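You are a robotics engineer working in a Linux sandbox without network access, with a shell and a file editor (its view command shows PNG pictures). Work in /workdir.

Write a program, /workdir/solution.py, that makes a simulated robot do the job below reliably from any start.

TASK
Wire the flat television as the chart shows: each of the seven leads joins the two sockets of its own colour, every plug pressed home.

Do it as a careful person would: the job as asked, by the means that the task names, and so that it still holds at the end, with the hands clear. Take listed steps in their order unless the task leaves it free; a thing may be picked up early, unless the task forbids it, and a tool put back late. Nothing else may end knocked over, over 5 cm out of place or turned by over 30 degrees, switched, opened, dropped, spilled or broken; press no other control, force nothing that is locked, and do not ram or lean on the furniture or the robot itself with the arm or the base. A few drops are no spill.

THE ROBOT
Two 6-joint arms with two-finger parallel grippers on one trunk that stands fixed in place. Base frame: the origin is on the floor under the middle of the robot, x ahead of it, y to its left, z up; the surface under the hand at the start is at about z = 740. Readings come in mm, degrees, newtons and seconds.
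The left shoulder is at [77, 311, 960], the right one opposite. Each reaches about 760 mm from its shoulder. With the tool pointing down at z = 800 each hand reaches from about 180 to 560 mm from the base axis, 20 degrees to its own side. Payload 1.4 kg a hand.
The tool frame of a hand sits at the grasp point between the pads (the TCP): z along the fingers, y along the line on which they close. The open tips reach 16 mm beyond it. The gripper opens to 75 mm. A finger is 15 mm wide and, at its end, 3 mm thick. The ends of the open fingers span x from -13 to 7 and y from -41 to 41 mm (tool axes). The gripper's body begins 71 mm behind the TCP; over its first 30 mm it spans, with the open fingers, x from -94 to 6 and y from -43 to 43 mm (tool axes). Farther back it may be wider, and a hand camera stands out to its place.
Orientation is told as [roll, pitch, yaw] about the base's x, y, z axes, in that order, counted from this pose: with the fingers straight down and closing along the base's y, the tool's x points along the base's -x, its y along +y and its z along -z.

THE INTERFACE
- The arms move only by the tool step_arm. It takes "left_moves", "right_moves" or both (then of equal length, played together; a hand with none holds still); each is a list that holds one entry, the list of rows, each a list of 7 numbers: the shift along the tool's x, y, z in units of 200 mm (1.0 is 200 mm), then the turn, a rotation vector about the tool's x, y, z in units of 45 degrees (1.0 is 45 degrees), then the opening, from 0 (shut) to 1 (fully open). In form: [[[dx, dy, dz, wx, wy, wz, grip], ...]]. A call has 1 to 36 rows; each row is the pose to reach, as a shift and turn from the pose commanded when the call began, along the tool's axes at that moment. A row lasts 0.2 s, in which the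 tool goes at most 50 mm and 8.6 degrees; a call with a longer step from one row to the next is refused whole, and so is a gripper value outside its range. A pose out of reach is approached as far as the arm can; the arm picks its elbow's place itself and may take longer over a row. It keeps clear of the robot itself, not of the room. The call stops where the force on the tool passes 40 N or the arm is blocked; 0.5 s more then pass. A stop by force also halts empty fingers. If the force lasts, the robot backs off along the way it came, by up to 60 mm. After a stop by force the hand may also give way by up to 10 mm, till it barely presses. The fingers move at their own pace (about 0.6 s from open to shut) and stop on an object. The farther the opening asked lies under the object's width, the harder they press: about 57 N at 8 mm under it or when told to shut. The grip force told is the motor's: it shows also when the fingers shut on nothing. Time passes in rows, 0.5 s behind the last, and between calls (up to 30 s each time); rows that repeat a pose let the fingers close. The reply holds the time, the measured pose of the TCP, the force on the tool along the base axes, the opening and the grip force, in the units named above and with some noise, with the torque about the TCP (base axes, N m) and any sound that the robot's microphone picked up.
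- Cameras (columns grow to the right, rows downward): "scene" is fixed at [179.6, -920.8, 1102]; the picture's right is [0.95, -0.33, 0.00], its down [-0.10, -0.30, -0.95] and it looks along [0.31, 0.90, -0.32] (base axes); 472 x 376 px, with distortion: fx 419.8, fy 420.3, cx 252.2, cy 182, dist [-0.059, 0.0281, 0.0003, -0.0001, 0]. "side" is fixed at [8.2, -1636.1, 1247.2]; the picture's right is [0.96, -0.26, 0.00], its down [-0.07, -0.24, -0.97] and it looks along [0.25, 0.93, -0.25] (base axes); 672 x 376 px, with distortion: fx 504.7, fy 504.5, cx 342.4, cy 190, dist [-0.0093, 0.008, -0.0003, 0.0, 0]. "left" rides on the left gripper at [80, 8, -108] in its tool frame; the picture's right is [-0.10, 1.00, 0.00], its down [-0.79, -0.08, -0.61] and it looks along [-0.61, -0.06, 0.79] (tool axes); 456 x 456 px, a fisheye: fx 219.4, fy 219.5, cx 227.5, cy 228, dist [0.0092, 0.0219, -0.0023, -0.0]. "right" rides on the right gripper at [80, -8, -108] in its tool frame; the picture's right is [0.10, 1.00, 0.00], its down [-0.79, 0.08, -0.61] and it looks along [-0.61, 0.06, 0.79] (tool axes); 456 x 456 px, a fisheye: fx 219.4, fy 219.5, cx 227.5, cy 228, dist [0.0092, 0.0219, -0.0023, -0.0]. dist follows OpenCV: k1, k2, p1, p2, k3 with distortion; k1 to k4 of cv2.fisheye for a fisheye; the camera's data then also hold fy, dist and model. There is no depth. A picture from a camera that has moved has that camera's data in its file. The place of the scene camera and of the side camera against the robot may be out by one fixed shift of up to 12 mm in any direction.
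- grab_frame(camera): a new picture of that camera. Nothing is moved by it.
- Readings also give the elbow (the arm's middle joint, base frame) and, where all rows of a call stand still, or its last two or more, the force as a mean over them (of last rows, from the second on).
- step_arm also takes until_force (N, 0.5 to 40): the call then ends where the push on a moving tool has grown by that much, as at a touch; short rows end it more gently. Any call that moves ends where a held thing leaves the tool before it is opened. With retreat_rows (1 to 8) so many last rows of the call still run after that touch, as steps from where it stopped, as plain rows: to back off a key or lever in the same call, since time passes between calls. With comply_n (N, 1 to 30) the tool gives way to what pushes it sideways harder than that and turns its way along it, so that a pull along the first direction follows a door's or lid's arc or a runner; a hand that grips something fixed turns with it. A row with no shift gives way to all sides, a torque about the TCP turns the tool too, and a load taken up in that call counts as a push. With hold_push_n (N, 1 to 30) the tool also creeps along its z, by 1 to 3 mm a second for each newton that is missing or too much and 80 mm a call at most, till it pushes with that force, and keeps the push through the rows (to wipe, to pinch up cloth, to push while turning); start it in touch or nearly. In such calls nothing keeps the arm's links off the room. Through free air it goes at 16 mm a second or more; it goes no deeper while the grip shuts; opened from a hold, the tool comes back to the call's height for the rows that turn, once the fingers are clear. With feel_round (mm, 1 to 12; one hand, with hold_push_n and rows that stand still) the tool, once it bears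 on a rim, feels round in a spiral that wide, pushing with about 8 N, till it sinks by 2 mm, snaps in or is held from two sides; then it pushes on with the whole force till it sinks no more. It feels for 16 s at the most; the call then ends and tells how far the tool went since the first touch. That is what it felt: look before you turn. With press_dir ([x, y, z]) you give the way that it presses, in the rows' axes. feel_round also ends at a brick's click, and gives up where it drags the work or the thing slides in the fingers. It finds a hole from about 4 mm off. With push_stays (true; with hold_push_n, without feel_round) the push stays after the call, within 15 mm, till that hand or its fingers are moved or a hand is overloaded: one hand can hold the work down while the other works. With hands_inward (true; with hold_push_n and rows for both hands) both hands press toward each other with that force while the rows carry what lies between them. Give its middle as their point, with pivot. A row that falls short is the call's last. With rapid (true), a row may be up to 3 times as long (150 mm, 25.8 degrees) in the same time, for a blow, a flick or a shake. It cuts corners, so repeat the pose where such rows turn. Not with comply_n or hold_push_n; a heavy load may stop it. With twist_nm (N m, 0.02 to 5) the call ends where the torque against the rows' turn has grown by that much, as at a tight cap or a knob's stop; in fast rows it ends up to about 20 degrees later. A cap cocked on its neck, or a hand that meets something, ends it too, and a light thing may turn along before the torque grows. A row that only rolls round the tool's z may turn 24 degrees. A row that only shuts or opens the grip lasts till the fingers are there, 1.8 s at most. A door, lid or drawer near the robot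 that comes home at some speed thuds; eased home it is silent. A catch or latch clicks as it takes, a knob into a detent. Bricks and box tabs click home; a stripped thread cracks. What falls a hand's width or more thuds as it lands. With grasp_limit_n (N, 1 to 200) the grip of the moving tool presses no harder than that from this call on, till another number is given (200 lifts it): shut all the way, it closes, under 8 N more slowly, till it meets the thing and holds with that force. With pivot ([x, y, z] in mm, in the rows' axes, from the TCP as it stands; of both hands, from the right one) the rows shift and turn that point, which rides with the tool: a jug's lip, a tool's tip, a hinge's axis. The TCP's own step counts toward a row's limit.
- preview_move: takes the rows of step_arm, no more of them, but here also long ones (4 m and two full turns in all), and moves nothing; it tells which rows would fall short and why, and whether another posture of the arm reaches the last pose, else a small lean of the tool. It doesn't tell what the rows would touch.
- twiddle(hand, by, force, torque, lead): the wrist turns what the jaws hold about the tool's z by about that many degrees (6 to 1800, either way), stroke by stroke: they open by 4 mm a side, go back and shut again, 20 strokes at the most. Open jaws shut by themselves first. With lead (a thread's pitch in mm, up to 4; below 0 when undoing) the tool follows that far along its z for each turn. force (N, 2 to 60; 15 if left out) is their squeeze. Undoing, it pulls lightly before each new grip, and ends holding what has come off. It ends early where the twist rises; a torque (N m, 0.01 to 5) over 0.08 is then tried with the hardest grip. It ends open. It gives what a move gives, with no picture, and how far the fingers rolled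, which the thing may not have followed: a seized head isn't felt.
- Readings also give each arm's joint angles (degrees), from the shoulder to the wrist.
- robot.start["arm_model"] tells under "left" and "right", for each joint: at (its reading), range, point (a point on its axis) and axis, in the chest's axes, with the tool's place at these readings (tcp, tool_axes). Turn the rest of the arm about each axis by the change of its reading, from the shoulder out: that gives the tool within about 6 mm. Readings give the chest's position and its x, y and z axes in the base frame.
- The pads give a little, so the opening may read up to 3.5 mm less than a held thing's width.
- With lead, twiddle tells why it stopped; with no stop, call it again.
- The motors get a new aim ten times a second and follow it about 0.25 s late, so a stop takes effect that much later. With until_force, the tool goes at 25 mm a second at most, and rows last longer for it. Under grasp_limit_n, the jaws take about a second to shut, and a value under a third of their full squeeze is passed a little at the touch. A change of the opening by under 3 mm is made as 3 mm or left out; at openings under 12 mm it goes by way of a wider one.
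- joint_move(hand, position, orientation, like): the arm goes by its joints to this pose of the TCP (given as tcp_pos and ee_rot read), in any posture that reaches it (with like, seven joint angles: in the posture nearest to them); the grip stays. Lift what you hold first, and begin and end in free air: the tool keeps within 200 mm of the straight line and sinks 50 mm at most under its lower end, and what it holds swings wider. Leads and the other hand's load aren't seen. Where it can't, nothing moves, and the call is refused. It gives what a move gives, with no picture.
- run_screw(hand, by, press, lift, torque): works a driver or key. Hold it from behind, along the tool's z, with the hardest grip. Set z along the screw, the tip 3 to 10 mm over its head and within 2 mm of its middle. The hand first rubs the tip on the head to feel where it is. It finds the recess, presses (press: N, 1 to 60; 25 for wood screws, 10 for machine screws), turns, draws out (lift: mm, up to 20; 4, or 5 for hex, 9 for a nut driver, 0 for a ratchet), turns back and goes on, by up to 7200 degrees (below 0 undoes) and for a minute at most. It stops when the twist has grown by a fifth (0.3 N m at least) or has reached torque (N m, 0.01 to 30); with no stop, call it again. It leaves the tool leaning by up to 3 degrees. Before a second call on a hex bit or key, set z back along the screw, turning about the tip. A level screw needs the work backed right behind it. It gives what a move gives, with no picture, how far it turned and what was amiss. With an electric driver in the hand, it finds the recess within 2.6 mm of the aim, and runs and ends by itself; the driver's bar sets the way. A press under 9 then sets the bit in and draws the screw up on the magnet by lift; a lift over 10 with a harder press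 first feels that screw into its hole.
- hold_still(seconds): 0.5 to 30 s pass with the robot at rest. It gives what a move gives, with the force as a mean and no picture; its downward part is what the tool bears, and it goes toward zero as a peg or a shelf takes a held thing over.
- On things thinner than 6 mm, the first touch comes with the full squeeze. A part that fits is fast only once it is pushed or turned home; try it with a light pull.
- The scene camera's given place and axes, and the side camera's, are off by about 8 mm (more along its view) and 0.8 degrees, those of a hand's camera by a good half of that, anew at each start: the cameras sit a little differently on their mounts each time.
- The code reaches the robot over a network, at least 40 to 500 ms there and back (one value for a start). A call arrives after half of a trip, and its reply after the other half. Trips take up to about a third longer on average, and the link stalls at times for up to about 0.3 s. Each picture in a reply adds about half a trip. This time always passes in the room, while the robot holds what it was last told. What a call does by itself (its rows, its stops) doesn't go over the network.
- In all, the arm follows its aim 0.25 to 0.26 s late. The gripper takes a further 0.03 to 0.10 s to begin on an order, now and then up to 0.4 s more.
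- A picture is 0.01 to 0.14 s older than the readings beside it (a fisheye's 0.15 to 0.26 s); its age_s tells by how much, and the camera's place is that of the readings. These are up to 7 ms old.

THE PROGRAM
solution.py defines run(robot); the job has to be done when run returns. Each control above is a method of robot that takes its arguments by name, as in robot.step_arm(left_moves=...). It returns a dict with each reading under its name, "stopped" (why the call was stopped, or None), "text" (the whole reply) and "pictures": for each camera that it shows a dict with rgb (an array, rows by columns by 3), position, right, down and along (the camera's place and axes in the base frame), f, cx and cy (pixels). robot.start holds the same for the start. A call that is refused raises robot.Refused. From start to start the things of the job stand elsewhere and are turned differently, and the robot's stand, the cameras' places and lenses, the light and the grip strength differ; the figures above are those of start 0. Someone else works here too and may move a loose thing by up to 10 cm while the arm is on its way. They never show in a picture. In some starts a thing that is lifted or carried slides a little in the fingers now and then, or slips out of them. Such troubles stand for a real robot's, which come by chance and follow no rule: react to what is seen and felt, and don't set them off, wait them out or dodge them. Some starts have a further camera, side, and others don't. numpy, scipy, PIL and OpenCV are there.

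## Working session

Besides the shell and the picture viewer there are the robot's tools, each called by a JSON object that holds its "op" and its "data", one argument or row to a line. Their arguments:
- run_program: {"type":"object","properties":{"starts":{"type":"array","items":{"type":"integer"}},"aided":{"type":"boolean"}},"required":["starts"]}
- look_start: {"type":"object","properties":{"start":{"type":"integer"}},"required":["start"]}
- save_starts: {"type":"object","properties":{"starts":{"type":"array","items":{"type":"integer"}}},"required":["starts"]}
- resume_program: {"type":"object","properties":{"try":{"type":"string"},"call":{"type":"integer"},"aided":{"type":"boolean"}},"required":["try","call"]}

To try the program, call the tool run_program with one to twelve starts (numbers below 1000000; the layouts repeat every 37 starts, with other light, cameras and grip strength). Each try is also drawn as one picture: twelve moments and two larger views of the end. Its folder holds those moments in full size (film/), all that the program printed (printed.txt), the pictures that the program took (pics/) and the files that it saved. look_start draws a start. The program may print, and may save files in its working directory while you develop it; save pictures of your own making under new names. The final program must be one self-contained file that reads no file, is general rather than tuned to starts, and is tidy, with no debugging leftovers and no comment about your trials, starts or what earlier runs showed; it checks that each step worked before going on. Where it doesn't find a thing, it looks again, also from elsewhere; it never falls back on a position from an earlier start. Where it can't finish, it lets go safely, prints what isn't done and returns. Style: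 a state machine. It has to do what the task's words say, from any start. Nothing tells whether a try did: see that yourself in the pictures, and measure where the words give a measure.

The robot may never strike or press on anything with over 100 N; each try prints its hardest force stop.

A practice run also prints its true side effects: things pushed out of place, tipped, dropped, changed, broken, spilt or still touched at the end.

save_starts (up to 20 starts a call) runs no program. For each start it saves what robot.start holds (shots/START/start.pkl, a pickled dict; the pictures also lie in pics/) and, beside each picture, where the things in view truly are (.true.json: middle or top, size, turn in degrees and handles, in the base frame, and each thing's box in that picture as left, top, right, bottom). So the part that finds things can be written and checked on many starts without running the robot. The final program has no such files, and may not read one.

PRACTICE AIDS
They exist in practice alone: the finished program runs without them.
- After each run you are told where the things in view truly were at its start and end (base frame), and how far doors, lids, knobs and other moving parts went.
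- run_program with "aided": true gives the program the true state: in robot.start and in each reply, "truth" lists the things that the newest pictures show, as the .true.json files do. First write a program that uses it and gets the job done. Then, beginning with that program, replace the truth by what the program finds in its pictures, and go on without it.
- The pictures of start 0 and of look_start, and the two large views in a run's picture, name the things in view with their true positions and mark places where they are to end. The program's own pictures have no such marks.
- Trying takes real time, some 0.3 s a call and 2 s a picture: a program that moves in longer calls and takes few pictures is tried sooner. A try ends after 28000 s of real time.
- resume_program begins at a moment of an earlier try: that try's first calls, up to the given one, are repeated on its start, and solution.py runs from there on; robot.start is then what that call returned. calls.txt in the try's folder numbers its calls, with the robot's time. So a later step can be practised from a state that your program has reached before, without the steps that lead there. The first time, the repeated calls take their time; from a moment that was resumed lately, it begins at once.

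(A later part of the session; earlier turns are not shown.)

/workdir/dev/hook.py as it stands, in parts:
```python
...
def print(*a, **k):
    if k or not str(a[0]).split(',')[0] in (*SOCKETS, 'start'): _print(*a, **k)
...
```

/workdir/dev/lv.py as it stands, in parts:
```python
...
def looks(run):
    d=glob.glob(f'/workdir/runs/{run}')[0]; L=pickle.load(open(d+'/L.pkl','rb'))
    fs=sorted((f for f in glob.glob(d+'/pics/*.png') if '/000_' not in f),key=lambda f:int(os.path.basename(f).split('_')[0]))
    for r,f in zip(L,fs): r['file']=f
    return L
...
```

{"op": "run_program", "data": {
  "starts": [0,3,16,38,39,41,43,44,46,47,49,50],
  "aided": true
}}

```text
start 0: the program ran to its end; ended at 1800 s after 814 calls; force stops 1, the hardest at 40 N; side effects: none; picture: runs/035_start0/film.png
truly, at the start (base frame, mm): brown lead middle [603.0, -294.0, 744.0]; brown plug middle [500.0, -335.0, 748.0], turned -69.0 degrees; brown plug middle [706.0, -254.0, 748.0], turned -69.0 degrees; orange lead middle [415.0, 338.0, 744.0]; orange plug middle [306.0, 286.0, 748.0], turned -64.0 degrees; orange plug middle [524.0, 391.0, 748.0], turned -64.0 degrees; red lead middle [591.0, -430.0, 744.0]; red plug middle [470.0, -473.0, 748.0], turned -71.0 degrees; red plug middle [712.0, -388.0, 748.0], turned -71.0 degrees; blue lead middle [479.0, 258.0, 744.0]; blue plug middle [357.0, 267.0, 748.0], turned -94.0 degrees; blue plug middle [600.0, 248.0, 748.0], turned -94.0 degrees; yellow lead middle [538.0, 290.0, 744.0]; yellow plug middle [410.0, 295.0, 748.0], turned -92.0 degrees; yellow plug middle [666.0, 287.0, 748.0], turned -92.0 degrees; white lead middle [489.0, -271.0, 744.0]
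truly, at the end (base frame, mm): brown lead middle [399.0, 172.0, 802.0]; brown plug middle [446.0, 141.0, 786.0], turned 170.0 degrees; brown plug middle [377.0, 182.0, 786.0], turned 170.0 degrees; orange lead middle [530.0, 66.0, 813.0]; orange plug middle [528.0, 132.0, 786.0], turned 168.0 degrees; orange plug middle [557.0, 31.0, 786.0], turned 168.0 degrees; red lead middle [461.0, 8.0, 847.0]; red plug middle [449.0, -57.0, 786.0], turned -12.0 degrees; red plug middle [469.0, 61.0, 786.0], turned 170.0 degrees; blue lead middle [496.0, -85.0, 805.0]; blue plug middle [469.0, -112.0, 786.0], turned 172.0 degrees; blue plug middle [543.0, -33.0, 786.0], turned 172.0 degrees; yellow lead middle [356.0, -155.0, 805.0]; yellow plug middle [434.0, -166.0, 786.0], turned -9.0 degrees; yellow plug middle [314.0, -168.0, 786.0], turned -10.0 degrees; white lead middle [355.0, 6.0, 829.0]
All seven leads are wired.
seated 14 cpu 225

start 3: the program ran to its end; ended at 1369 s after 658 calls; force stops 0; side effects: none; picture: runs/035_start3/film.png
truly, at the start (base frame, mm): brown lead middle [314.0, -205.0, 744.0]; brown plug middle [206.0, -185.0, 748.0], turned -100.0 degrees; brown plug middle [423.0, -224.0, 748.0], turned -100.0 degrees; orange lead middle [319.0, 539.0, 744.0]; orange plug middle [198.0, 542.0, 748.0], turned -92.0 degrees; orange plug middle [440.0, 535.0, 748.0], turned -92.0 degrees; red lead middle [508.0, -277.0, 744.0]; red plug middle [380.0, -278.0, 748.0], turned -90.0 degrees; red plug middle [636.0, -276.0, 748.0], turned -90.0 degrees; blue lead middle [301.0, 358.0, 744.0]; blue plug middle [180.0, 354.0, 748.0], turned -88.0 degrees; blue plug middle [423.0, 362.0, 748.0], turned -88.0 degrees; yellow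 lead middle [338.0, 382.0, 744.0]; yellow plug middle [210.0, 389.0, 748.0], turned -93.0 degrees; yellow plug middle [466.0, 374.0, 748.0], turned -93.0 degrees; white lead middle [393.0, -183.0, 744.0]
truly, at the end (base frame, mm): brown lead middle [320.0, 275.0, 804.0]; brown plug middle [374.0, 263.0, 786.0], turned 179.0 degrees; brown plug middle [299.0, 294.0, 786.0], turned 180.0 degrees; orange lead middle [472.0, 209.0, 844.0]; orange plug middle [456.0, 266.0, 786.0], turned 180.0 degrees; orange plug middle [499.0, 169.0, 786.0], turned -3.0 degrees; red lead middle [383.0, 131.0, 838.0]; red plug middle [404.0, 67.0, 786.0], turned 176.0 degrees; red plug middle [408.0, 187.0, 786.0], turned 179.0 degrees; blue lead middle [440.0, 67.0, 819.0]; blue plug middle [495.0, 104.0, 786.0], turned 180.0 degrees; blue plug middle [433.0, 16.0, 786.0], turned -4.0 degrees; yellow lead middle [328.0, -41.0, 816.0]; yellow plug middle [405.0, -43.0, 786.0], turned 180.0 degrees; yellow plug middle [287.0, -62.0, 786.0], turned -4.0 degrees; white lead middle [309.0, 106.0, 840.0]
All seven leads are wired.
seated 14 cpu 161

start 16: the program ran to its end; ended at 1636 s after 746 calls; force stops 1, the hardest at 40 N; side effects: none; picture: runs/035_start16/film.png
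truly, at the start (base frame, mm): brown lead middle [352.0, -216.0, 744.0]; brown plug middle [243.0, -229.0, 748.0], turned -83.0 degrees; brown plug middle [462.0, -203.0, 748.0], turned -83.0 degrees; orange lead middle [331.0, 572.0, 744.0]; orange plug middle [219.0, 618.0, 748.0], turned -112.0 degrees; orange plug middle [443.0, 526.0, 748.0], turned -112.0 degrees; red lead middle [510.0, -280.0, 744.0]; red plug middle [382.0, -272.0, 748.0], turned -94.0 degrees; red plug middle [637.0, -289.0, 748.0], turned -94.0 degrees; blue lead middle [312.0, 394.0, 744.0]; blue plug middle [190.0, 387.0, 748.0], turned -87.0 degrees; blue plug middle [433.0, 401.0, 748.0], turned -87.0 degrees; yellow lead middle [486.0, 478.0, 744.0]; yellow plug middle [367.0, 428.0, 748.0], turned -67.0 degrees; yellow plug middle [604.0, 527.0, 748.0], turned -67.0 degrees; white lead middle [327.0, -152.0, 744.0]
truly, at the end (base frame, mm): brown lead middle [305.0, 286.0, 810.0]; brown plug middle [354.0, 286.0, 786.0], turned -171.0 degrees; brown plug middle [275.0, 301.0, 786.0], turned -170.0 degrees; orange lead middle [457.0, 243.0, 834.0]; orange plug middle [434.0, 304.0, 786.0], turned -170.0 degrees; orange plug middle [495.0, 218.0, 786.0], turned 8.0 degrees; red lead middle [392.0, 156.0, 840.0]; red plug middle [422.0, 100.0, 786.0], turned -172.0 degrees; red plug middle [403.0, 218.0, 786.0], turned -171.0 degrees; blue lead middle [460.0, 107.0, 817.0]; blue plug middle [504.0, 154.0, 786.0], turned -169.0 degrees; blue plug middle [460.0, 56.0, 786.0], turned 7.0 degrees; yellow lead middle [369.0, -12.0, 804.0]; yellow plug middle [445.0, -8.0, 786.0], turned 11.0 degrees; yellow plug middle [332.0, -49.0, 786.0], turned -171.0 degrees; white lead middle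 [318.0, 143.0, 806.0]
All seven leads are wired.
seated 14 cpu 186

start 38: the program ran to its end; ended at 1498 s after 741 calls; force stops 1, the hardest at 40 N; side effects: none; picture: runs/035_start38/film.png
truly, at the start (base frame, mm): brown lead middle [459.0, -244.0, 744.0]; brown plug middle [353.0, -213.0, 748.0], turned -106.0 degrees; brown plug middle [565.0, -275.0, 748.0], turned -106.0 degrees; orange lead middle [474.0, 483.0, 744.0]; orange plug middle [354.0, 487.0, 748.0], turned -96.0 degrees; orange plug middle [595.0, 489.0, 748.0], turned -86.0 degrees; red lead middle [442.0, -355.0, 744.0]; red plug middle [315.0, -370.0, 748.0], turned -83.0 degrees; red plug middle [570.0, -340.0, 748.0], turned -83.0 degrees; blue lead middle [421.0, 333.0, 744.0]; blue plug middle [308.0, 380.0, 748.0], turned -113.0 degrees; blue plug middle [533.0, 285.0, 748.0], turned -113.0 degrees; yellow lead middle [322.0, 399.0, 744.0]; yellow plug middle [194.0, 406.0, 748.0], turned -93.0 degrees; yellow plug middle [450.0, 393.0, 748.0], turned -93.0 degrees; white lead middle [407.0, -151.0, 744.0]
truly, at the end (base frame, mm): brown lead middle [260.0, 260.0, 822.0]; brown plug middle [229.0, 248.0, 786.0], turned 0.0 degrees; brown plug middle [306.0, 223.0, 786.0], turned -179.0 degrees; orange lead middle [421.0, 189.0, 799.0]; orange plug middle [387.0, 229.0, 786.0], turned 3.0 degrees; orange plug middle [435.0, 136.0, 786.0], turned 2.0 degrees; red lead middle [344.0, 90.0, 849.0]; red plug middle [347.0, 27.0, 786.0], turned 1.0 degrees; red plug middle [344.0, 149.0, 786.0], turned 3.0 degrees; blue lead middle [397.0, 22.0, 843.0]; blue plug middle [435.0, 71.0, 786.0], turned 1.0 degrees; blue plug middle [379.0, -21.0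, 786.0], turned 0.0 degrees; yellow lead middle [283.0, -74.0, 828.0]; yellow plug middle [238.0, -108.0, 786.0], turned 1.0 degrees; yellow plug middle [355.0, -82.0, 786.0], turned -177.0 degrees; white lead middle [275.0, 82.0, 818.0]
All seven leads are wired.
seated 14 cpu 179

start 39: the program ran to its end; ended at 1248 s after 569 calls; force stops 0; side effects: none; picture: runs/035_start39/film.png
truly, at the start (base frame, mm): brown lead middle [291.0, -249.0, 744.0]; brown plug middle [195.0, -192.0, 748.0], turned -123.0 degrees; brown plug middle [387.0, -302.0, 748.0], turned -120.0 degrees; orange lead middle [419.0, 484.0, 744.0]; orange plug middle [304.0, 448.0, 748.0], turned -72.0 degrees; orange plug middle [534.0, 521.0, 748.0], turned -73.0 degrees; red lead middle [423.0, -359.0, 744.0]; red plug middle [299.0, -326.0, 748.0], turned -105.0 degrees; red plug middle [546.0, -392.0, 748.0], turned -105.0 degrees; blue lead middle [393.0, 283.0, 744.0]; blue plug middle [271.0, 285.0, 748.0], turned -91.0 degrees; blue plug middle [514.0, 280.0, 748.0], turned -91.0 degrees; yellow lead middle [327.0, 366.0, 744.0]; yellow plug middle [200.0, 376.0, 748.0], turned -94.0 degrees; yellow plug middle [455.0, 357.0, 748.0], turned -94.0 degrees; white lead middle [367.0, -230.0, 744.0]
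truly, at the end (base frame, mm): brown lead middle [358.0, 198.0, 822.0]; brown plug middle [399.0, 164.0, 786.0], turned -178.0 degrees; brown plug middle [323.0, 192.0, 786.0], turned -179.0 degrees; orange lead middle [491.0, 115.0, 831.0]; orange plug middle [481.0, 171.0, 786.0], turned -179.0 degrees; orange plug middle [528.0, 75.0, 786.0], turned 179.0 degrees; red lead middle [444.0, 29.0, 848.0]; red plug middle [438.0, -31.0, 786.0], turned 0.0 degrees; red plug middle [437.0, 90.0, 786.0], turned 2.0 degrees; blue lead middle [503.0, -42.0, 846.0]; blue plug middle [527.0, 11.0, 786.0], turned -179.0 degrees; blue plug middle [468.0, -80.0, 786.0], turned 179.0 degrees; yellow lead middle [376.0, -178.0, 816.0]; yellow plug middle [444.0, -140.0, 786.0], turned 2.0 degrees; yellow plug middle [326.0, -165.0, 786.0], turned 0.0 degrees; white lead middle [336.0, 8.0, 839.0]
All seven leads are wired.
seated 14 cpu 133

start 41: the program ran to its end; ended at 1852 s after 901 calls; force stops 1, the hardest at 40 N; side effects: none; picture: runs/035_start41/film.png
truly, at the start (base frame, mm): brown lead middle [494.0, -366.0, 744.0]; brown plug middle [384.0, -377.0, 748.0], turned -84.0 degrees; brown plug middle [604.0, -354.0, 748.0], turned -84.0 degrees; orange lead middle [408.0, 375.0, 744.0]; orange plug middle [297.0, 327.0, 748.0], turned -66.0 degrees; orange plug middle [518.0, 424.0, 748.0], turned -66.0 degrees; red lead middle [600.0, -383.0, 744.0]; red plug middle [472.0, -375.0, 748.0], turned -93.0 degrees; red plug middle [728.0, -390.0, 748.0], turned -93.0 degrees; blue lead middle [506.0, 258.0, 744.0]; blue plug middle [384.0, 263.0, 748.0], turned -93.0 degrees; blue plug middle [627.0, 252.0, 748.0], turned -93.0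 degrees; yellow lead middle [508.0, 301.0, 744.0]; yellow plug middle [380.0, 311.0, 748.0], turned -100.0 degrees; yellow plug middle [637.0, 297.0, 748.0], turned -95.0 degrees; white lead middle [417.0, -255.0, 744.0]
truly, at the end (base frame, mm): brown lead middle [379.0, 154.0, 822.0]; brown plug middle [433.0, 150.0, 786.0], turned 172.0 degrees; brown plug middle [361.0, 188.0, 786.0], turned 174.0 degrees; orange lead middle [542.0, 107.0, 804.0]; orange plug middle [515.0, 146.0, 787.0], turned -7.0 degrees; orange plug middle [548.0, 45.0, 786.0], turned 172.0 degrees; red lead middle [459.0, 18.0, 846.0]; red plug middle [444.0, -47.0, 786.0], turned -9.0 degrees; red plug middle [460.0, 71.0, 786.0], turned 171.0 degrees; blue lead middle [494.0, -46.0, 832.0]; blue plug middle [537.0, -20.0, 786.0], turned -6.0 degrees; blue plug middle [467.0, -101.0, 786.0], turned -6.0 degrees; yellow lead middle [363.0, -133.0, 818.0]; yellow plug middle [434.0, -157.0, 786.0], turned -8.0 degrees; yellow plug middle [314.0, -164.0, 786.0], turned -9.0 degrees; white lead middle [344.0, 5.0, 831.0]
All seven leads are wired.
seated 14 cpu 226

start 43: the program ran to its end; ended at 1770 s after 750 calls; force stops 1, the hardest at 40 N; side effects: none; picture: runs/035_start43/film.png
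truly, at the start (base frame, mm): brown lead middle [479.0, -205.0, 745.0]; brown plug middle [389.0, -269.0, 748.0], turned -52.0 degrees; brown plug middle [572.0, -145.0, 748.0], turned -60.0 degrees; orange lead middle [313.0, 423.0, 745.0]; orange plug middle [201.0, 378.0, 748.0], turned -68.0 degrees; orange plug middle [425.0, 468.0, 748.0], turned -68.0 degrees; red lead middle [418.0, -351.0, 744.0]; red plug middle [300.0, -302.0, 748.0], turned -112.0 degrees; red plug middle [536.0, -399.0, 748.0], turned -112.0 degrees; blue lead middle [352.0, 309.0, 744.0]; blue plug middle [231.0, 300.0, 748.0], turned -86.0 degrees; blue plug middle [474.0, 318.0, 748.0], turned -86.0 degrees; yellow lead middle [424.0, 355.0, 744.0]; yellow plug middle [298.0, 335.0, 748.0], turned -81.0 degrees; yellow plug middle [551.0, 376.0, 748.0], turned -81.0 degrees; white lead middle [345.0, -244.0, 743.0]
truly, at the end (base frame, mm): brown lead middle [287.0, 159.0, 832.0]; brown plug middle [330.0, 175.0, 786.0], turned -170.0 degrees; brown plug middle [250.0, 191.0, 786.0], turned 8.0 degrees; orange lead middle [422.0, 154.0, 801.0]; orange plug middle [410.0, 195.0, 786.0], turned 10.0 degrees; orange plug middle [472.0, 109.0, 786.0], turned -170.0 degrees; red lead middle [384.0, 52.0, 848.0]; red plug middle [400.0, -11.0, 786.0], turned 10.0 degrees; red plug middle [379.0, 109.0, 786.0], turned 11.0 degrees; blue lead middle [447.0, 23.0, 802.0]; blue plug middle [481.0, 45.0, 786.0], turned 9.0 degrees; blue plug middle [438.0, -55.0, 786.0], turned -170.0 degrees; yellow lead middle [350.0, -114.0, 826.0]; yellow plug middle [423.0, -117.0, 786.0], turned 11.0 degrees; yellow plug middle [311.0, -160.0, 786.0], turned -172.0 degrees; white lead middle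 [309.0, 20.0, 848.0]
All seven leads are wired.
seated 14 cpu 190

start 44: the program ran to its end; ended at 1231 s after 604 calls; force stops 1, the hardest at 40 N; side effects: none; picture: runs/035_start44/film.png
truly, at the start (base frame, mm): brown lead middle [418.0, -269.0, 744.0]; brown plug middle [309.0, -254.0, 748.0], turned -98.0 degrees; brown plug middle [528.0, -283.0, 748.0], turned -98.0 degrees; orange lead middle [521.0, 533.0, 744.0]; orange plug middle [401.0, 548.0, 748.0], turned -97.0 degrees; orange plug middle [641.0, 518.0, 748.0], turned -97.0 degrees; red lead middle [369.0, -348.0, 744.0]; red plug middle [241.0, -363.0, 748.0], turned -83.0 degrees; red plug middle [496.0, -333.0, 748.0], turned -83.0 degrees; blue lead middle [377.0, 386.0, 744.0]; blue plug middle [256.0, 404.0, 748.0], turned -99.0 degrees; blue plug middle [497.0, 367.0, 748.0], turned -99.0 degrees; yellow lead middle [354.0, 435.0, 744.0]; yellow plug middle [227.0, 456.0, 748.0], turned -100.0 degrees; yellow plug middle [480.0, 414.0, 748.0], turned -100.0 degrees; white lead middle [366.0, -176.0, 744.0]
truly, at the end (base frame, mm): brown lead middle [348.0, 266.0, 801.0]; brown plug middle [398.0, 254.0, 786.0], turned -176.0 degrees; brown plug middle [320.0, 278.0, 786.0], turned -176.0 degrees; orange lead middle [503.0, 207.0, 840.0]; orange plug middle [480.0, 265.0, 786.0], turned -177.0 degrees; orange plug middle [532.0, 173.0, 786.0], turned 2.0 degrees; red lead middle [446.0, 119.0, 849.0]; red plug middle [448.0, 61.0, 786.0], turned 4.0 degrees; red plug middle [440.0, 182.0, 786.0], turned 5.0 degrees; blue lead middle [509.0, 58.0, 847.0]; blue plug middle [534.0, 108.0, 786.0], turned -175.0 degrees; blue plug middle [482.0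, 14.0, 786.0], turned -176.0 degrees; yellow lead middle [384.0, -60.0, 811.0]; yellow plug middle [460.0, -48.0, 786.0], turned -175.0 degrees; yellow plug middle [345.0, -78.0, 786.0], turned 3.0 degrees; white lead middle [345.0, 89.0, 838.0]
All seven leads are wired.
seated 14 cpu 132

start 46: the program ran to its end; ended at 2172 s after 1015 calls; force stops 6, the hardest at 44 N; side effects: none; picture: runs/035_start46/film.png
truly, at the start (base frame, mm): brown lead middle [619.0, -281.0, 744.0]; brown plug middle [526.0, -340.0, 748.0], turned -57.0 degrees; brown plug middle [712.0, -221.0, 748.0], turned -57.0 degrees; orange lead middle [450.0, 478.0, 744.0]; orange plug middle [329.0, 491.0, 748.0], turned -96.0 degrees; orange plug middle [570.0, 465.0, 748.0], turned -96.0 degrees; red lead middle [499.0, -369.0, 744.0]; red plug middle [372.0, -355.0, 748.0], turned -96.0 degrees; red plug middle [627.0, -383.0, 748.0], turned -96.0 degrees; blue lead middle [453.0, 329.0, 744.0]; blue plug middle [332.0, 345.0, 748.0], turned -98.0 degrees; blue plug middle [573.0, 311.0, 748.0], turned -98.0 degrees; yellow lead middle [464.0, 374.0, 744.0]; yellow plug middle [337.0, 389.0, 748.0], turned -97.0 degrees; yellow plug middle [592.0, 359.0, 748.0], turned -97.0 degrees; white lead middle [518.0, -242.0, 744.0]
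truly, at the end (base frame, mm): brown lead middle [393.0, 215.0, 804.0]; brown plug middle [439.0, 216.0, 786.0], turned -178.0 degrees; brown plug middle [363.0, 243.0, 786.0], turned -179.0 degrees; orange lead middle [548.0, 189.0, 815.0]; orange plug middle [521.0, 222.0, 786.0], turned -1.0 degrees; orange plug middle [569.0, 129.0, 786.0], turned 180.0 degrees; red lead middle [476.0, 83.0, 847.0]; red plug middle [480.0, 21.0, 788.0], turned -179.0 degrees; red plug middle [478.0, 142.0, 786.0], turned 1.0 degrees; blue lead middle [508.0, 24.0, 802.0]; blue plug middle [567.0, 63.0, 786.0], turned -179.0 degrees; blue plug middle [510.0, -27.0, 786.0], turned 0.0 degrees; yellow lead middle [419.0, -75.0, 824.0]; yellow plug middle [486.0, -88.0, 786.0], turned 2.0 degrees; yellow plug middle [369.0, -113.0, 786.0], turned 179.0 degrees; white lead middle [377.0, 69.0, 819.0]
All seven leads are wired.
seated 14 cpu 252

start 47: the program ran to its end; ended at 1518 s after 763 calls; force stops 2, the hardest at 40 N; side effects: none; picture: runs/035_start47/film.png
truly, at the start (base frame, mm): brown lead middle [403.0, -258.0, 744.0]; brown plug middle [296.0, -233.0, 748.0], turned -98.0 degrees; brown plug middle [509.0, -287.0, 748.0], turned -103.0 degrees; orange lead middle [599.0, 423.0, 744.0]; orange plug middle [480.0, 440.0, 748.0], turned -98.0 degrees; orange plug middle [719.0, 406.0, 748.0], turned -98.0 degrees; red lead middle [503.0, -306.0, 744.0]; red plug middle [377.0, -330.0, 748.0], turned -79.0 degrees; red plug middle [629.0, -283.0, 748.0], turned -79.0 degrees; blue lead middle [536.0, 284.0, 744.0]; blue plug middle [414.0, 292.0, 748.0], turned -94.0 degrees; blue plug middle [657.0, 276.0, 748.0], turned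 -94.0 degrees; yellow lead middle [408.0, 319.0, 744.0]; yellow plug middle [281.0, 304.0, 748.0], turned -83.0 degrees; yellow plug middle [535.0, 335.0, 748.0], turned -83.0 degrees; white lead middle [424.0, -255.0, 745.0]
truly, at the end (base frame, mm): brown lead middle [410.0, 221.0, 816.0]; brown plug middle [452.0, 181.0, 786.0], turned 175.0 degrees; brown plug middle [379.0, 217.0, 786.0], turned 175.0 degrees; orange lead middle [536.0, 129.0, 807.0]; orange plug middle [534.0, 178.0, 786.0], turned 176.0 degrees; orange plug middle [570.0, 79.0, 786.0], turned -4.0 degrees; red lead middle [500.0, 42.0, 823.0]; red plug middle [469.0, -17.0, 786.0], turned 176.0 degrees; red plug middle [481.0, 103.0, 786.0], turned 174.0 degrees; blue lead middle [512.0, -18.0, 834.0]; blue plug middle [562.0, 15.0, 786.0], turned -6.0 degrees; blue plug middle [494.0, -70.0, 786.0], turned -7.0 degrees; yellow lead middle [383.0, -135.0, 808.0]; yellow plug middle [463.0, -126.0, 786.0], turned -7.0 degrees; yellow plug middle [343.0, -139.0, 787.0], turned -6.0 degrees; white lead middle [373.0, 42.0, 811.0]
All seven leads are wired.
seated 14 cpu 176

start 49: the program ran to its end; ended at 1484 s after 761 calls; force stops 1, the hardest at 40 N; side effects: none; picture: runs/035_start49/film.png
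truly, at the start (base frame, mm): brown lead middle [540.0, -261.0, 744.0]; brown plug middle [429.0, -265.0, 748.0], turned -88.0 degrees; brown plug middle [650.0, -257.0, 748.0], turned -88.0 degrees; orange lead middle [401.0, 413.0, 744.0]; orange plug middle [281.0, 400.0, 748.0], turned -84.0 degrees; orange plug middle [521.0, 427.0, 748.0], turned -84.0 degrees; red lead middle [468.0, -364.0, 744.0]; red plug middle [340.0, -361.0, 748.0], turned -91.0 degrees; red plug middle [596.0, -367.0, 748.0], turned -91.0 degrees; blue lead middle [550.0, 366.0, 744.0]; blue plug middle [435.0, 329.0, 748.0], turned -82.0 degrees; blue plug middle [653.0, 427.0, 748.0], turned -53.0 degrees; yellow lead middle [531.0, 364.0, 745.0]; yellow plug middle [409.0, 400.0, 748.0], turned -105.0 degrees; yellow plug middle [653.0, 322.0, 748.0], turned -110.0 degrees; white lead middle [460.0, -194.0, 744.0]
truly, at the end (base frame, mm): brown lead middle [388.0, 239.0, 843.0]; brown plug middle [427.0, 225.0, 787.0], turned -174.0 degrees; brown plug middle [348.0, 243.0, 786.0], turned 7.0 degrees; orange lead middle [533.0, 203.0, 845.0]; orange plug middle [508.0, 239.0, 786.0], turned 8.0 degrees; orange plug middle [565.0, 149.0, 786.0], turned -175.0 degrees; red lead middle [461.0, 91.0, 841.0]; red plug middle [486.0, 34.0, 786.0], turned -173.0 degrees; red plug middle [472.0, 154.0, 786.0], turned -173.0 degrees; blue lead middle [535.0, 33.0, 842.0]; blue plug middle [570.0, 85.0, 786.0], turned 6.0 degrees; blue plug middle [522.0, -12.0, 786.0], turned 5.0 degrees; yellow lead middle [457.0, -98.0, 817.0]; yellow plug middle [389.0, -111.0, 787.0], turned 7.0 degrees; yellow plug middle [504.0, -74.0, 786.0], turned -172.0 degrees; white lead middle [410.0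, 75.0, 825.0]
All seven leads are wired.
seated 14 cpu 185

start 50: the program ran to its end; ended at 1340 s after 693 calls; force stops 1, the hardest at 40 N; side effects: none; picture: runs/035_start50/film.png
truly, at the start (base frame, mm): brown lead middle [405.0, -212.0, 744.0]; brown plug middle [296.0, -231.0, 748.0], turned -80.0 degrees; brown plug middle [514.0, -193.0, 748.0], turned -80.0 degrees; orange lead middle [503.0, 548.0, 744.0]; orange plug middle [398.0, 607.0, 748.0], turned -119.0 degrees; orange plug middle [609.0, 489.0, 748.0], turned -119.0 degrees; red lead middle [557.0, -284.0, 744.0]; red plug middle [444.0, -226.0, 748.0], turned -117.0 degrees; red plug middle [671.0, -343.0, 748.0], turned -117.0 degrees; blue lead middle [423.0, 383.0, 744.0]; blue plug middle [302.0, 396.0, 748.0], turned -96.0 degrees; blue plug middle [544.0, 368.0, 748.0], turned -97.0 degrees; yellow lead middle [550.0, 421.0, 744.0]; yellow plug middle [422.0, 421.0, 748.0], turned -90.0 degrees; yellow plug middle [678.0, 420.0, 748.0], turned -90.0 degrees; white lead middle [384.0, -130.0, 744.0]
truly, at the end (base frame, mm): brown lead middle [381.0, 276.0, 807.0]; brown plug middle [437.0, 264.0, 786.0], turned -178.0 degrees; brown plug middle [361.0, 291.0, 786.0], turned -178.0 degrees; orange lead middle [529.0, 215.0, 837.0]; orange plug middle [519.0, 271.0, 786.0], turned 2.0 degrees; orange plug middle [567.0, 176.0, 786.0], turned 0.0 degrees; red lead middle [461.0, 131.0, 834.0]; red plug middle [478.0, 71.0, 786.0], turned -178.0 degrees; red plug middle [475.0, 190.0, 786.0], turned 3.0 degrees; blue lead middle [533.0, 68.0, 846.0]; blue plug middle [566.0, 112.0, 786.0], turned -177.0 degrees; blue plug middle [509.0,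 21.0, 786.0], turned 3.0 degrees; yellow lead middle [414.0, -31.0, 835.0]; yellow plug middle [485.0, -39.0, 786.0], turned 0.0 degrees; yellow plug middle [367.0, -65.0, 786.0], turned -1.0 degrees; white lead middle [401.0, 122.0, 816.0]
All seven leads are wired.
seated 14 cpu 187
```

```bash
cd /workdir && python sm.py 035 && ls runs/035_start46
```

```text
0: [None] SV#0 [green] F#32 TH#47 TH#62 S#80+P S#92-+P [orange] F#118 TO#133 TH#150!gives TH#170 S#185+P TO#203 S#220+P [white] F#232 TH#247 TO#260 TH#280 S#298+P TO#312 S#329+P [red] F#341 TO#362 TH#379 S#394+P TO#410 S#427+P [blue] F#439 TH#454 TO#467 TH#487 S#518+P TO#536 S#553+P [yellow] F#566 TH#581 TO#598 TH#618 S#632+P TO#645 S#662+P [brown] F#674 TH#691 TO#706 TH#726 S#747+P TO#765 S#782-+P [None] I#807 END#813
3: [None] SV#0 [green] F#32 TO#47 TO#73!reach TH#78 S#91+P TO#106 S#123+P [white] F#137 TH#152 TO#165 TH#185 S#205+P TO#219 S#236+P [red] F#248 TO#263 TO#280 TH#297 S#310+P S#329+P [blue] F#342 TO#359 TH#374 S#389+P S#408+P [yellow] F#423 TH#438 S#451+P TO#463 S#476+P [brown] F#490 TH#505 S#520+P TO#532 S#545+P [orange] F#560 TO#575 TH#592 S#605+P TO#619 S#636+P [None] I#651 END#657
16: [None] SV#0 [green] F#32 TH#53 S#68+P S#82+P [white] F#100 TH#115 S#130+P TO#143 S#158!shift TO#164!pinch TO#181!pinch TO#198!pinch TO#215!bad TO#232 S#249+P [red] F#261 TO#276 TO#293 TH#313 S#326+P S#344+P [blue] F#358 TO#373 TH#386 S#399+P S#415+P [yellow] F#433 TH#448 TO#461 TH#481 S#499+P TO#511 S#528+P [orange] F#540 TO#555 TH#572 S#587+P TO#601 S#618+P [brown] F#632 TH#647 S#660+P TO#674!bad TO#687 TO#708 S#725+P [None] I#739 END#745
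38: [None] SV#0 [red] F#32 TH#47 S#60--+P S#85--+P [brown] F#118 TO#133 TH#146 S#159---+P S#195+P [white] F#211 TO#226 TH#243!gives TH#263 S#276+P TO#290 S#310+P [green] F#324 TH#339 S#354+P TO#368 S#383+P [blue] F#398 TO#413 TO#430 TH#448 S#461+P S#474+P [yellow] F#490 TH#505 TO#520 TH#541 S#556+P TO#570 S#587+P [orange] F#603 TO#618 TH#636 S#652+P TO#666!bad TO#683 TO#700 S#717+P [None] I#731 END#740
39: [None] SV#0 [green] F#32 TH#47 TH#64 S#82+P S#94-+P [white] F#113 TH#128 S#141+P TO#154 S#173+P [red] F#187 TH#202 S#217+P S#231+P [blue] F#247 TH#268 S#283+P S#299+P [yellow] F#318 TH#333 S#350+P TO#365 S#378+P [orange] F#390 TO#405 TH#422 S#442+P TO#456 S#476+P [brown] F#495 TH#510 S#525+P TO#537 S#550+P [None] I#562 END#568
41: [None] SV#0 [green] F#32 TO#47 TO#64 TH#81!bad S#100-+P TO#119 TO#136 S#153-+P [orange] F#179 TO#194 TH#211 S#227+p+P TO#280 S#297+P [white] F#316 TH#331 TO#344 TH#364!noplug TH#370 S#392+P TO#406 S#423+P [red] F#435 TO#452 TH#469 S#484+P TO#505 S#522+P [blue] F#539 TH#554 TO#569 TH#589 S#604+P TO#622 S#639+P [yellow] F#655 TH#670 TO#685 TH#705 S#744+P TO#758 S#775+P [brown] F#789 TO#806 TO#826 TH#843 S#856+P S#876+P [None] I#891 END#900
43: [None] SV#0 [white] F#32 TH#53 S#74+P S#88+P [red] F#102 TH#123 S#140+P S#156+P [green] F#170 TH#185 S#200+P TO#213 S#226+P [blue] F#239!gives F#257 TO#272 TO#289 TH#306!noplug TH#312 S#327+P TO#361 TO#378 S#395+P [yellow] F#409 TH#424 TO#437 TH#457 S#472+P TO#488 S#505+P [orange] F#517 TO#532 TH#549 S#569-+P TO#599 S#616-+P [brown] F#640 TO#655 TO#672 TH#689 S#707+P S#728+P [None] I#743 END#749
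44: [None] SV#0 [green] F#32 TO#53 TO#70 TH#88 S#107+P S#123+P [white] F#135 TH#150 S#163-+P TO#187 S#200+P [red] F#214 TH#229 S#248+P S#268-+P [blue] F#294 TH#309 S#324+P S#340+P [yellow] F#354 TH#371 S#384+P TO#396 S#409+P [orange] F#423 TO#438 TH#455 S#470+P TO#488 S#505+P [brown] F#519 TH#534 S#549+P TO#563!bad S#578+P [None] I#594 END#603
46: [None] SV#0 [blue] F#32 TO#53 TH#68 S#83+P S#101+P [green] F#119 TO#134 TO#151 TH#168 S#187+P S#201+P [yellow] F#215 TH#230 TO#245 TH#265 S#278+P TO#290 S#307+P [orange] F#319 TO#334 TH#351 S#367+P TO#394 S#409+p+p--+p!noin TO#520 TO#533 S#551--+P [white] F#600 TH#615 TO#630!reach TO#638 TH#655 S#670+P TO#686 S#703+P [red] F#715 TH#730 TO#745!reach TO#753 TH#770 S#788+P TO#806 S#821!tv S#824!the television has been moved TO#827 TO#840 S#857---+P [brown] F#895 TH#912 TO#925 TH#945 S#964+P TO#978 S#995+P [None] I#1008 END#1014
47: [None] SV#0 [blue] F#32 TO#47 TO#64 TH#78 S#93+P S#108+P [green] F#124 TO#139 TO#156 TH#174 S#193+P S#206+P [yellow] F#220 TH#237!gives TH#257 S#272+P TO#286!bad TO#299 TO#317 S#334+P [orange] F#349 TO#368 TH#385 S#398+P TO#424 S#439+P [white] F#461 TH#476 TO#489 TH#509 S#524+P TO#540 S#557+P [red] F#571 TH#586 TO#599 TH#619 S#636+P TO#650 S#663+P [brown] F#679 TH#694 S#709+P TO#725 S#738+P [None] I#753 END#762
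49: [None] SV#0 [green] F#32 TO#47 TO#62 TH#79 S#96+P S#112+P [white] F#124 TH#139 TO#158 TH#178 S#192+P TO#206 S#232+P [red] F#248 TO#263 TO#280 TH#297 S#310+P S#324+P [blue] F#337 TO#352 TO#369 TH#386 S#399+P S#415+P [yellow] F#429 TO#444 TO#461 TH#476!bad S#489+P TO#505 TO#522 S#539+P [orange] F#553 TO#568 TH#585 S#598+P TO#612 S#629+P [brown] F#643 TH#660 TO#675 TH#695 S#710+P TO#726 S#743+P [None] I#754 END#760
50: [None] SV#0 [green] F#32 TH#53 S#68+P S#82+P [white] F#96 TH#111 S#126+P TO#140 S#153+P [yellow] F#169 TO#184 TO#201 TH#218 S#240+P S#256+P [blue] F#268 TO#283 TH#300 S#313+P TO#327 S#344+P [red] F#358 TH#373 TO#388 TH#408 S#432+P TO#446 S#463+P [orange] F#479 TO#494 TH#511 S#525+P TO#539 S#556+P [brown] F#574 TH#589 S#604+P TO#618!bad TO#633 TO#651 S#668+P [None] I#683 END#692
{'END': 12, 'F': 85, 'F!gives': 1, 'I': 12, 'S': 172, 'S!noin': 1, 'S!shift': 1, 'S!the television has been moved': 1, 'S!tv': 1, 'SV': 12, 'TH': 111, 'TH!bad': 2, 'TH!gives': 3, 'TH!noplug': 2, 'TO': 152, 'TO!bad': 6, 'TO!pinch': 3, 'TO!reach': 3, 'enterFalse': 23, 'enterTrue': 172, 'pressFalse': 4, 'pressTrue': 168}
L.pkl
calls.txt
film
film.png
log.txt
pics
printed.txt
solution.py
```

```bash
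cd /workdir && sed -n '/#788 SEAT/,/#896/p' runs/035_start46/log.txt | grep -v "plug [lr]\|opt \|hands " | cut -c8-190 | head -90; cd dev; cat > t_z.py <<'E'
from lv import *
L=looks('035_start46'); prev=None
for r in L:
    if r['n']>780 and r['truth']:
        z=[np.round(t['centre'],1).tolist()+[t['tilt']] for t in r['truth'] if t['name']=='red plug' and t['centre'][2]<795]
        if z!=prev: print(r['n'],z)
        prev=z
E
python t_z.py | tail -22
```

```text
#788 SEAT red left  ('left', ('red', 0), -90, False) {'right': (-91, 11, 'w'), 'left': (53, 2, 'n')}
#791   tip [ 4.3 18.2 47.6] h 49.6 rot [11.9 13.9 -4.1] true [13.7 27.1 47.8] 175.0 19
#793   tip [-6.1  5.4 11.2] h 8.3 rot [12.9 14.1 -2.2] true [ 2.4 14.3 10.6] 177.0 19
#795   tip [-3.3  4.9  9.4] h 7.9 rot [12.3 13.7 -1.4] true [ 5.5 14.3  9.6] 178.0 19
#797   tip [-3.9  4.5  8.7] h 7.0 rot [12.5 13.7 -1.6] true [ 4.3 13.6  8.7] 178.0 19
#799   tip [-5.1  3.4  8.2] h 5.9 rot [12.1 13.9 -1.2] true [ 3.3 12.4  7.6] 179.0 19
#801   push [ -0.8  -5.5 -13. ] F [-3.1  5.6 14. ]
#801  ENTER [-5.   2.6  0.5] (14.0, -12.0) [ 0.2 -1.5 -3.7] True
#802    TEXT step_arm ['heard: snap']
#802   push [  0.   0. -22.] F [ 1.4  2.1 23.8]
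#803   push [ 0.  0. -1.] F [-5.3  1.3  3.1]
#803  PRESS True
#803 RELEASE red left  ('left', ('red', 0), -90, False) {'right': (-91, 11, 'w'), 'left': (53, 1, 'n')}
#804   grip left 26 gap 25.9 z [469.2  35.5 803.9]
#806   rise lag [18.  16.2]
#806 TAKE_OVER red left 52 ('left', ('red', 1), 0, False) {'right': (-91, 11, 'w')}
#806   pass 0.14 [584.  61. 947.] [77. 84. 97.] [-66.  91.  83.]
#818   grip left 0 gap 15.1 z [562.5  79.6 954.5]
#819   grip right 26.0 gap 25.7 z [583.4  59.2 954.9]
#821 SEAT red left  ('left', ('red', 1), 0, False) {'left': (57, 3, 'w')}
#824    tv 0.59 [442.3  72.7 776.9   0.5   0.7   2.5]
#824 SETBACK the sockets cannot be made out
#824 RECOVER red left   {'left': (57, 3, 'w')}
#824 SEAT red left  ('left', ('red', 1), 0, False) {'left': (57, 3, 'w')}
#827    tv 0.61 [442.5  72.8 777.    0.4   0.7   2.5]
#827 SETBACK the television has been moved
#827 RECOVER red left   {'left': (57, 3, 'w')}
#827 TAKE_OVER red right -90 ('left', ('red', 1), -90, False) {'left': (57, 3, 'w')}
#827   pass 0.07 [481.  66. 969.] [-58.  83.  47.] [ 98.  75. 130.]
#837   grip right 0 gap 10.8 z [503.9  51.8 939. ]
#838   grip left 26.0 gap 25.9 z [482.8  67.4 954.8]
#840 TAKE_OVER red left 52 ('left', ('red', 1), -90, False) {'right': (-101, 10, 'w')}
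#840   pass 0.06 [376.  21. 941.] [112.  59.  77.] [ -8.  62. 146.]
#854   grip left 0 gap 12.5 z [348.   17.7 930.4]
#855   grip right 26.0 gap 25.7 z [375.1  20.7 930.2]
#857 SEAT red left  ('left', ('red', 1), -90, False) {'left': (60, 4, 'n')}
#860   tip [-1.8  4.8 47. ] h 46.5 rot [13.7 14.1 -0.8] true [10.8 17.5 50. ] -2.0 15
#862   tip [-5.1  4.3 12. ] h 10.5 rot [13.7 13.8 -1. ] true [ 7.4 16.  14.9] -2.0 14
#864   tip [-4.7  4.   7. ] h 5.6 rot [12.  14.2 -2.4] true [ 7.4 15.8  9.6] -2.0 13
#866    TEXT step_arm ['stopped in row 11 (left hand): the force on the tool passed its limit at 40 N (the readings are from after the stop); the commanded pose is now the measured on
#868   push [ -0.8  -5.4 -13. ] F [ 1.8  0.2 -0.1]
#868  ENTER [-5.   2.6  0.5] (14.0, -12.0) [  6.  -35.1 -10. ] False
#871   tip [-5.9 -0.4  8.7] h 7.0 rot [11.6 14.2 -1.8] true [ 6.  11.3 11.6] -1.0 13
#873   tip [-4.7  2.   6. ] h 4.6 rot [11.7 13.9 -1.3] true [ 7.5 14.4  8.5] -1.0 13
#875   push [-1. -1. -6.] F [1.3 0.1 7.2]
#876   tip [-5.1  5.1  2.1] h 0.6 rot [12.2 13.9 -1.4] true [ 4.  19.4  5.7] -1.0 13
#876  FEEL {'left': np.float64(1.3932032751337478), 'right': 0.0}
#877   push [ -0.9  -5.4 -13. ] F [-5.2 -2.7 10. ]
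#877  ENTER [-5.   3.   0.5] (14.0, -12.0) [ 15.2 -37.9 -13.3] False
#880   tip [2.5 0.7 7.2] h 8.0 rot [12.4 16.9 -2. ] true [14.  12.5  9.3] -2.0 15
#882   tip [-2.   3.   7.4] h 6.7 rot [11.5 16.9 -1.8] true [ 9.3 15.5  9.4] -2.0 15
#884   push [ -0.8  -5.4 -13. ] F [-5.8 -3.4  9.9]
#884  ENTER [-1.5  2.6  0.5] (17.0, -12.0) [ 18.9 -43.2 -14.4] False
#887   tip [-8.3  2.5  9.3] h 6.4 rot [12.  17.1 -1.9] true [ 2.9 14.7 11.4] -2.0 15
#889   push [ -0.8  -5.3 -13. ] F [-4.2  4.6 12.8]
#889  ENTER [-8.5  2.2  0.5] (17.0, -12.0) [-0.6 -1.1 -5.6] True
#890   push [ -0.   0. -22.] F [ 0.   0.7 21.5]
#891    TEXT step_arm ['heard: snap']
#891   push [ -0.  -0. -24.] F [-2.3 -1.  21.5]
#892   push [-0. -0. -1.] F [-0.5 -1.   1.4]
#892  PRESS True
#892 RELEASE red left  ('left', ('red', 1), -90, False) {'left': (60, 5, 'n')}
#893   grip left 26 gap 26.2 z [463.8 158.6 792.9]
#895   rise lag [13.4 13.3]
#895 FETCH brown left  ('left', ('brown', 0), -90, False) {}
#897    lead brown 0.92 [ 525.8 -329.7  744. ] [ 703.3 -207.1  744. ]
#897   pick right 1.37 [ 526. -329.  759.] 98 False
#900    lead brown 0.98 [ 525.5 -329.8  744. ] [ 599.7 -277.4  744. ]
#900   pick right 1.37 [ 523. -332.  762.] 98 False
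#909   grip right 0 gap 12.0 z [ 525.3 -328.8  757.1]
#912 TAKE_HANGING brown left 64 ('left', ('brown', 0), -90, False) {'right': (97, 5, 'n')}
#912   offer 0.37 [ 371.  -46. 1125.] [ 39.  33. -87.]
#915   gripcost 0.00
#917   gripcost 0.00
#917   gripcost 0.00
#919   gripcost 0.00
#924   grip left 0 gap 12.0 z [348.   11.9 944.1]
#925 TAKE_OVER brown right -90 ('left', ('brown', 0), -90, False) {'right': (97, 5, 'n'), 'left': (64, 2, 'n')}
#925   offer 0.56 [ 432.   48. 1136.] [ -69.   41. -145.]
#925   lower right [511.   3. 982.] [ 98.  79. -24.]
#927   grip right 44.0 gap 43.9 z [510.5   6.7 995.2]
#928   pass 0.17 [ 202.  -19. 1097.] [-109.   48.  -87.] [  65.   40. -121.]
#942   grip right 0 gap 10.8 z [ 182.3  -30.9 1092.6]
#943   grip left 26.0 gap 25.9 z [ 204.8  -18.1 1106.3]
#945 TAKE_HANGING brown left 52 ('left', ('brown', 0), -90, False) {'right': (-90, 11, 'w')}
#945   offer 0.49 [ 326.  -29. 1103.] [ 65.  65. 124.]
#949   gripcost 5.21
#949   offer 0.53 [ 351. -126. 1112.] [ 36.  53. 120.]
#952   gripcost 0.07
#954   gripcost 0.12
782 []
808 [[480.0, 21.0, 788.0, 3]]
834 [[479.0, 21.0, 788.0, 3]]
857 [[479.0, 21.0, 788.0, 4]]
860 [[479.0, 21.0, 788.0, 3]]
871 [[479.0, 21.0, 788.0, 4]]
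876 [[479.0, 21.0, 788.0, 3], [480.0, 138.0, 793.0, 13]]
880 [[480.0, 21.0, 788.0, 4]]
887 [[480.0, 21.0, 788.0, 3]]
897 [[480.0, 21.0, 788.0, 3], [478.0, 143.0, 786.0, 5]]
995 [[479.0, 21.0, 788.0, 3], [478.0, 143.0, 786.0, 5]]
1010 [[480.0, 21.0, 788.0, 4], [478.0, 142.0, 786.0, 5]]
```

```bash
cd /workdir/dev; cat > t_z2.py <<'E'
from lv import *
import re
C=Counter(); out=[]
for d in sorted(glob.glob('/workdir/runs/03[245]_start*')):
    L=looks(os.path.basename(d)); seen={}
    for r in L:
        if r['state']=='inspect':
            for t in r['truth'] or []:
                if t['name'].endswith('plug') and 780<t['centre'][2]<792: seen[(t['name'],round(t['centre'][0]/25),round(t['centre'][1]/25))]=t
    for k,t in seen.items():
        C[(t['centre'][2],t['tilt'])]+=1
        if t['centre'][2]>786: out.append((os.path.basename(d),t['name'],t['centre'],t['tilt']))
print(sorted(C.items())); print(*out,sep='\n'); print(t)
E
python t_z2.py; cd ..; R=60 S=300 RAW=1 python dev/lv.py 035_46:1008-1013,791,799
```

```text
[((786.0, 0), 32), ((786.0, 1), 122), ((786.0, 2), 79), ((786.0, 3), 46), ((786.0, 4), 21), ((786.0, 5), 19), ((786.0, 6), 5), ((787.0, 2), 2), ((787.0, 3), 1), ((787.0, 4), 1), ((787.0, 5), 2), ((787.0, 6), 2), ((787.0, 7), 1), ((788.0, 4), 1)]
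('032_start10', 'brown plug', [379.0, 218.0, 787.0], 7)
('032_start13', 'brown plug', [437.0, 265.0, 787.0], 2)
('032_start5', 'brown plug', [371.0, 259.0, 787.0], 2)
('032_start5', 'blue plug', [440.0, 16.0, 787.0], 5)
('034_start17', 'brown plug', [439.0, 162.0, 787.0], 5)
('035_start41', 'orange plug', [515.0, 146.0, 787.0], 6)
('035_start46', 'red plug', [480.0, 21.0, 788.0], 4)
('035_start47', 'yellow plug', [343.0, -139.0, 787.0], 6)
('035_start49', 'brown plug', [427.0, 225.0, 787.0], 3)
('035_start49', 'yellow plug', [389.0, -111.0, 787.0], 4)
{'name': 'yellow plug', 'centre': [367.0, -65.0, 786.0], 'size': [13.0, 16.0, 27.0], 'yaw': -1.0, 'tilt': 1, 'foot_top_z': [772.0, 799.0]}
```

```bash
cd /workdir; for d in runs/035_start*; do grep -A2 -B1 "passed its limit" $d/log.txt | grep -v "plug [lr]" | cut -c8-100 | sed 's/TEXT step_arm..stopped in//; s/the force on the tool passed.*//' | tr '\n' '|' | sed 's/  */ /g; s/|--|/\n   /g' | sed "s/^/${d##*start}: /"; echo; done | cut -c1-260
```

```text
0: #196 ENTER [-5.5 -4. 0.5] (16.0, 12.0) [-1.9 0.6 -6.6] True|#197 TEXT step_arm ['heard: snap', 'stopped in row 6 (left hand): the force on the tool pa|#199 push [ 0. -0. -22.] F [-1. 0. 1.7]|#200 push [ 0. -0. -1.] F [ 0. -1.2 4.2]|
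16: #426 ENTER [-5. 2.6 0.5] (14.0, -12.0) [ 0.3 -0.9 -4.6] True|#427 TEXT step_arm ['heard: snap', 'stopped in row 5 (left hand): the force on the tool pa|#429 push [ -0. -0. -22.] F [-1.2 1.3 1.1]|#430 push [-0. -0. -1.] F [-2.2 -1.1 1.2]|

38: #659 ENTER [-5. 2.6 0.5] (14.0, -12.0) [ 0.6 -1. -2.5] True|#660 TEXT step_arm ['heard: snap', 'stopped in row 6 (left hand): the force on the tool pa|#662 push [ -0. -0. -22.] F [-1.5 0.4 0.3]|#663 push [-0. -0. -1.] F [-2.2 -0.5 1.4]|

41: #532 push [ -0. 0. -22.] F [ 0.2 -1.8 25.6]|#533 TEXT step_arm ['heard: snap', 'stopped in row 9 (right hand): the force on the tool p|#535 push [ -0. 0. -24.] F [-1. -0.6 0.9]|#536 push [-0. 0. -1.] F [ 2.1 -1.9 3.8]|
43: #481 ENTER [-5. -2.6 0.5] (14.0, 12.0) [ 0.1 1.1 -3.1] True|#482 TEXT step_arm ['heard: snap', 'stopped in row 4 (right hand): the force on the tool p|#484 push [ 0. -0. -22.] F [ 0.8 -0.2 -0.5]|#485 push [ 0. -0. -1.] F [ 2.9 -0.3 1. ]|
44: #333 ENTER [-5. -2.6 0.5] (14.0, 12.0) [ 1. 1.3 -6. ] True|#334 TEXT step_arm ['heard: snap', 'stopped in row 5 (right hand): the force on the tool p|#336 push [ -0. 0. -22.] F [-0.3 -0.7 0.6]|#337 push [-0. 0. -1.] F [2.2 0.3 1.4]|
46: #194 ENTER [-5. -2.6 0.5] (14.0, 12.0) [-0.4 1. -5.3] True|#195 TEXT step_arm ['heard: snap', 'stopped in row 5 (right hand): the force on the tool p|#197 push [ -0. 0. -22.] F [-1.1 -0.1 0.7]|#198 push [-0. 0. -1.] F [-0.5 0.1 1.7]||#424 push [ -0. -0. -2
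47: #533 ENTER [-5. -2.6 0.5] (14.0, 12.0) [-0.3 -0.5 -4.5] True|#534 TEXT step_arm ['heard: snap', 'stopped in row 6 (left hand): the force on the tool pa|#536 push [ 0. -0. -22.] F [-0.6 -0.4 0.4]|#537 push [ 0. -0. -1.] F [ 2. -1. 1.6]||#564 ENTER [-5. 2.6 
49: #241 ENTER [-5. 2.6 0.5] (14.0, -12.0) [-0.5 -1.2 -4.4] True|#242 TEXT step_arm ['heard: snap', 'stopped in row 5 (left hand): the force on the tool pa|#244 push [ 0. -0. -22.] F [0.7 1. 0.6]|#245 push [ 0. -0. -1.] F [1.1 0.9 2.5]|
50: #162 ENTER [-5. 2.6 0.5] (14.0, -12.0) [-0.8 -0.8 -5.2] True|#163 TEXT step_arm ['heard: snap', 'stopped in row 5 (left hand): the force on the tool pa|#165 push [ -0. 0. -22.] F [0.3 0.1 0.8]|#166 push [-0. 0. -1.] F [ 1. -0.2 1.7]|
```

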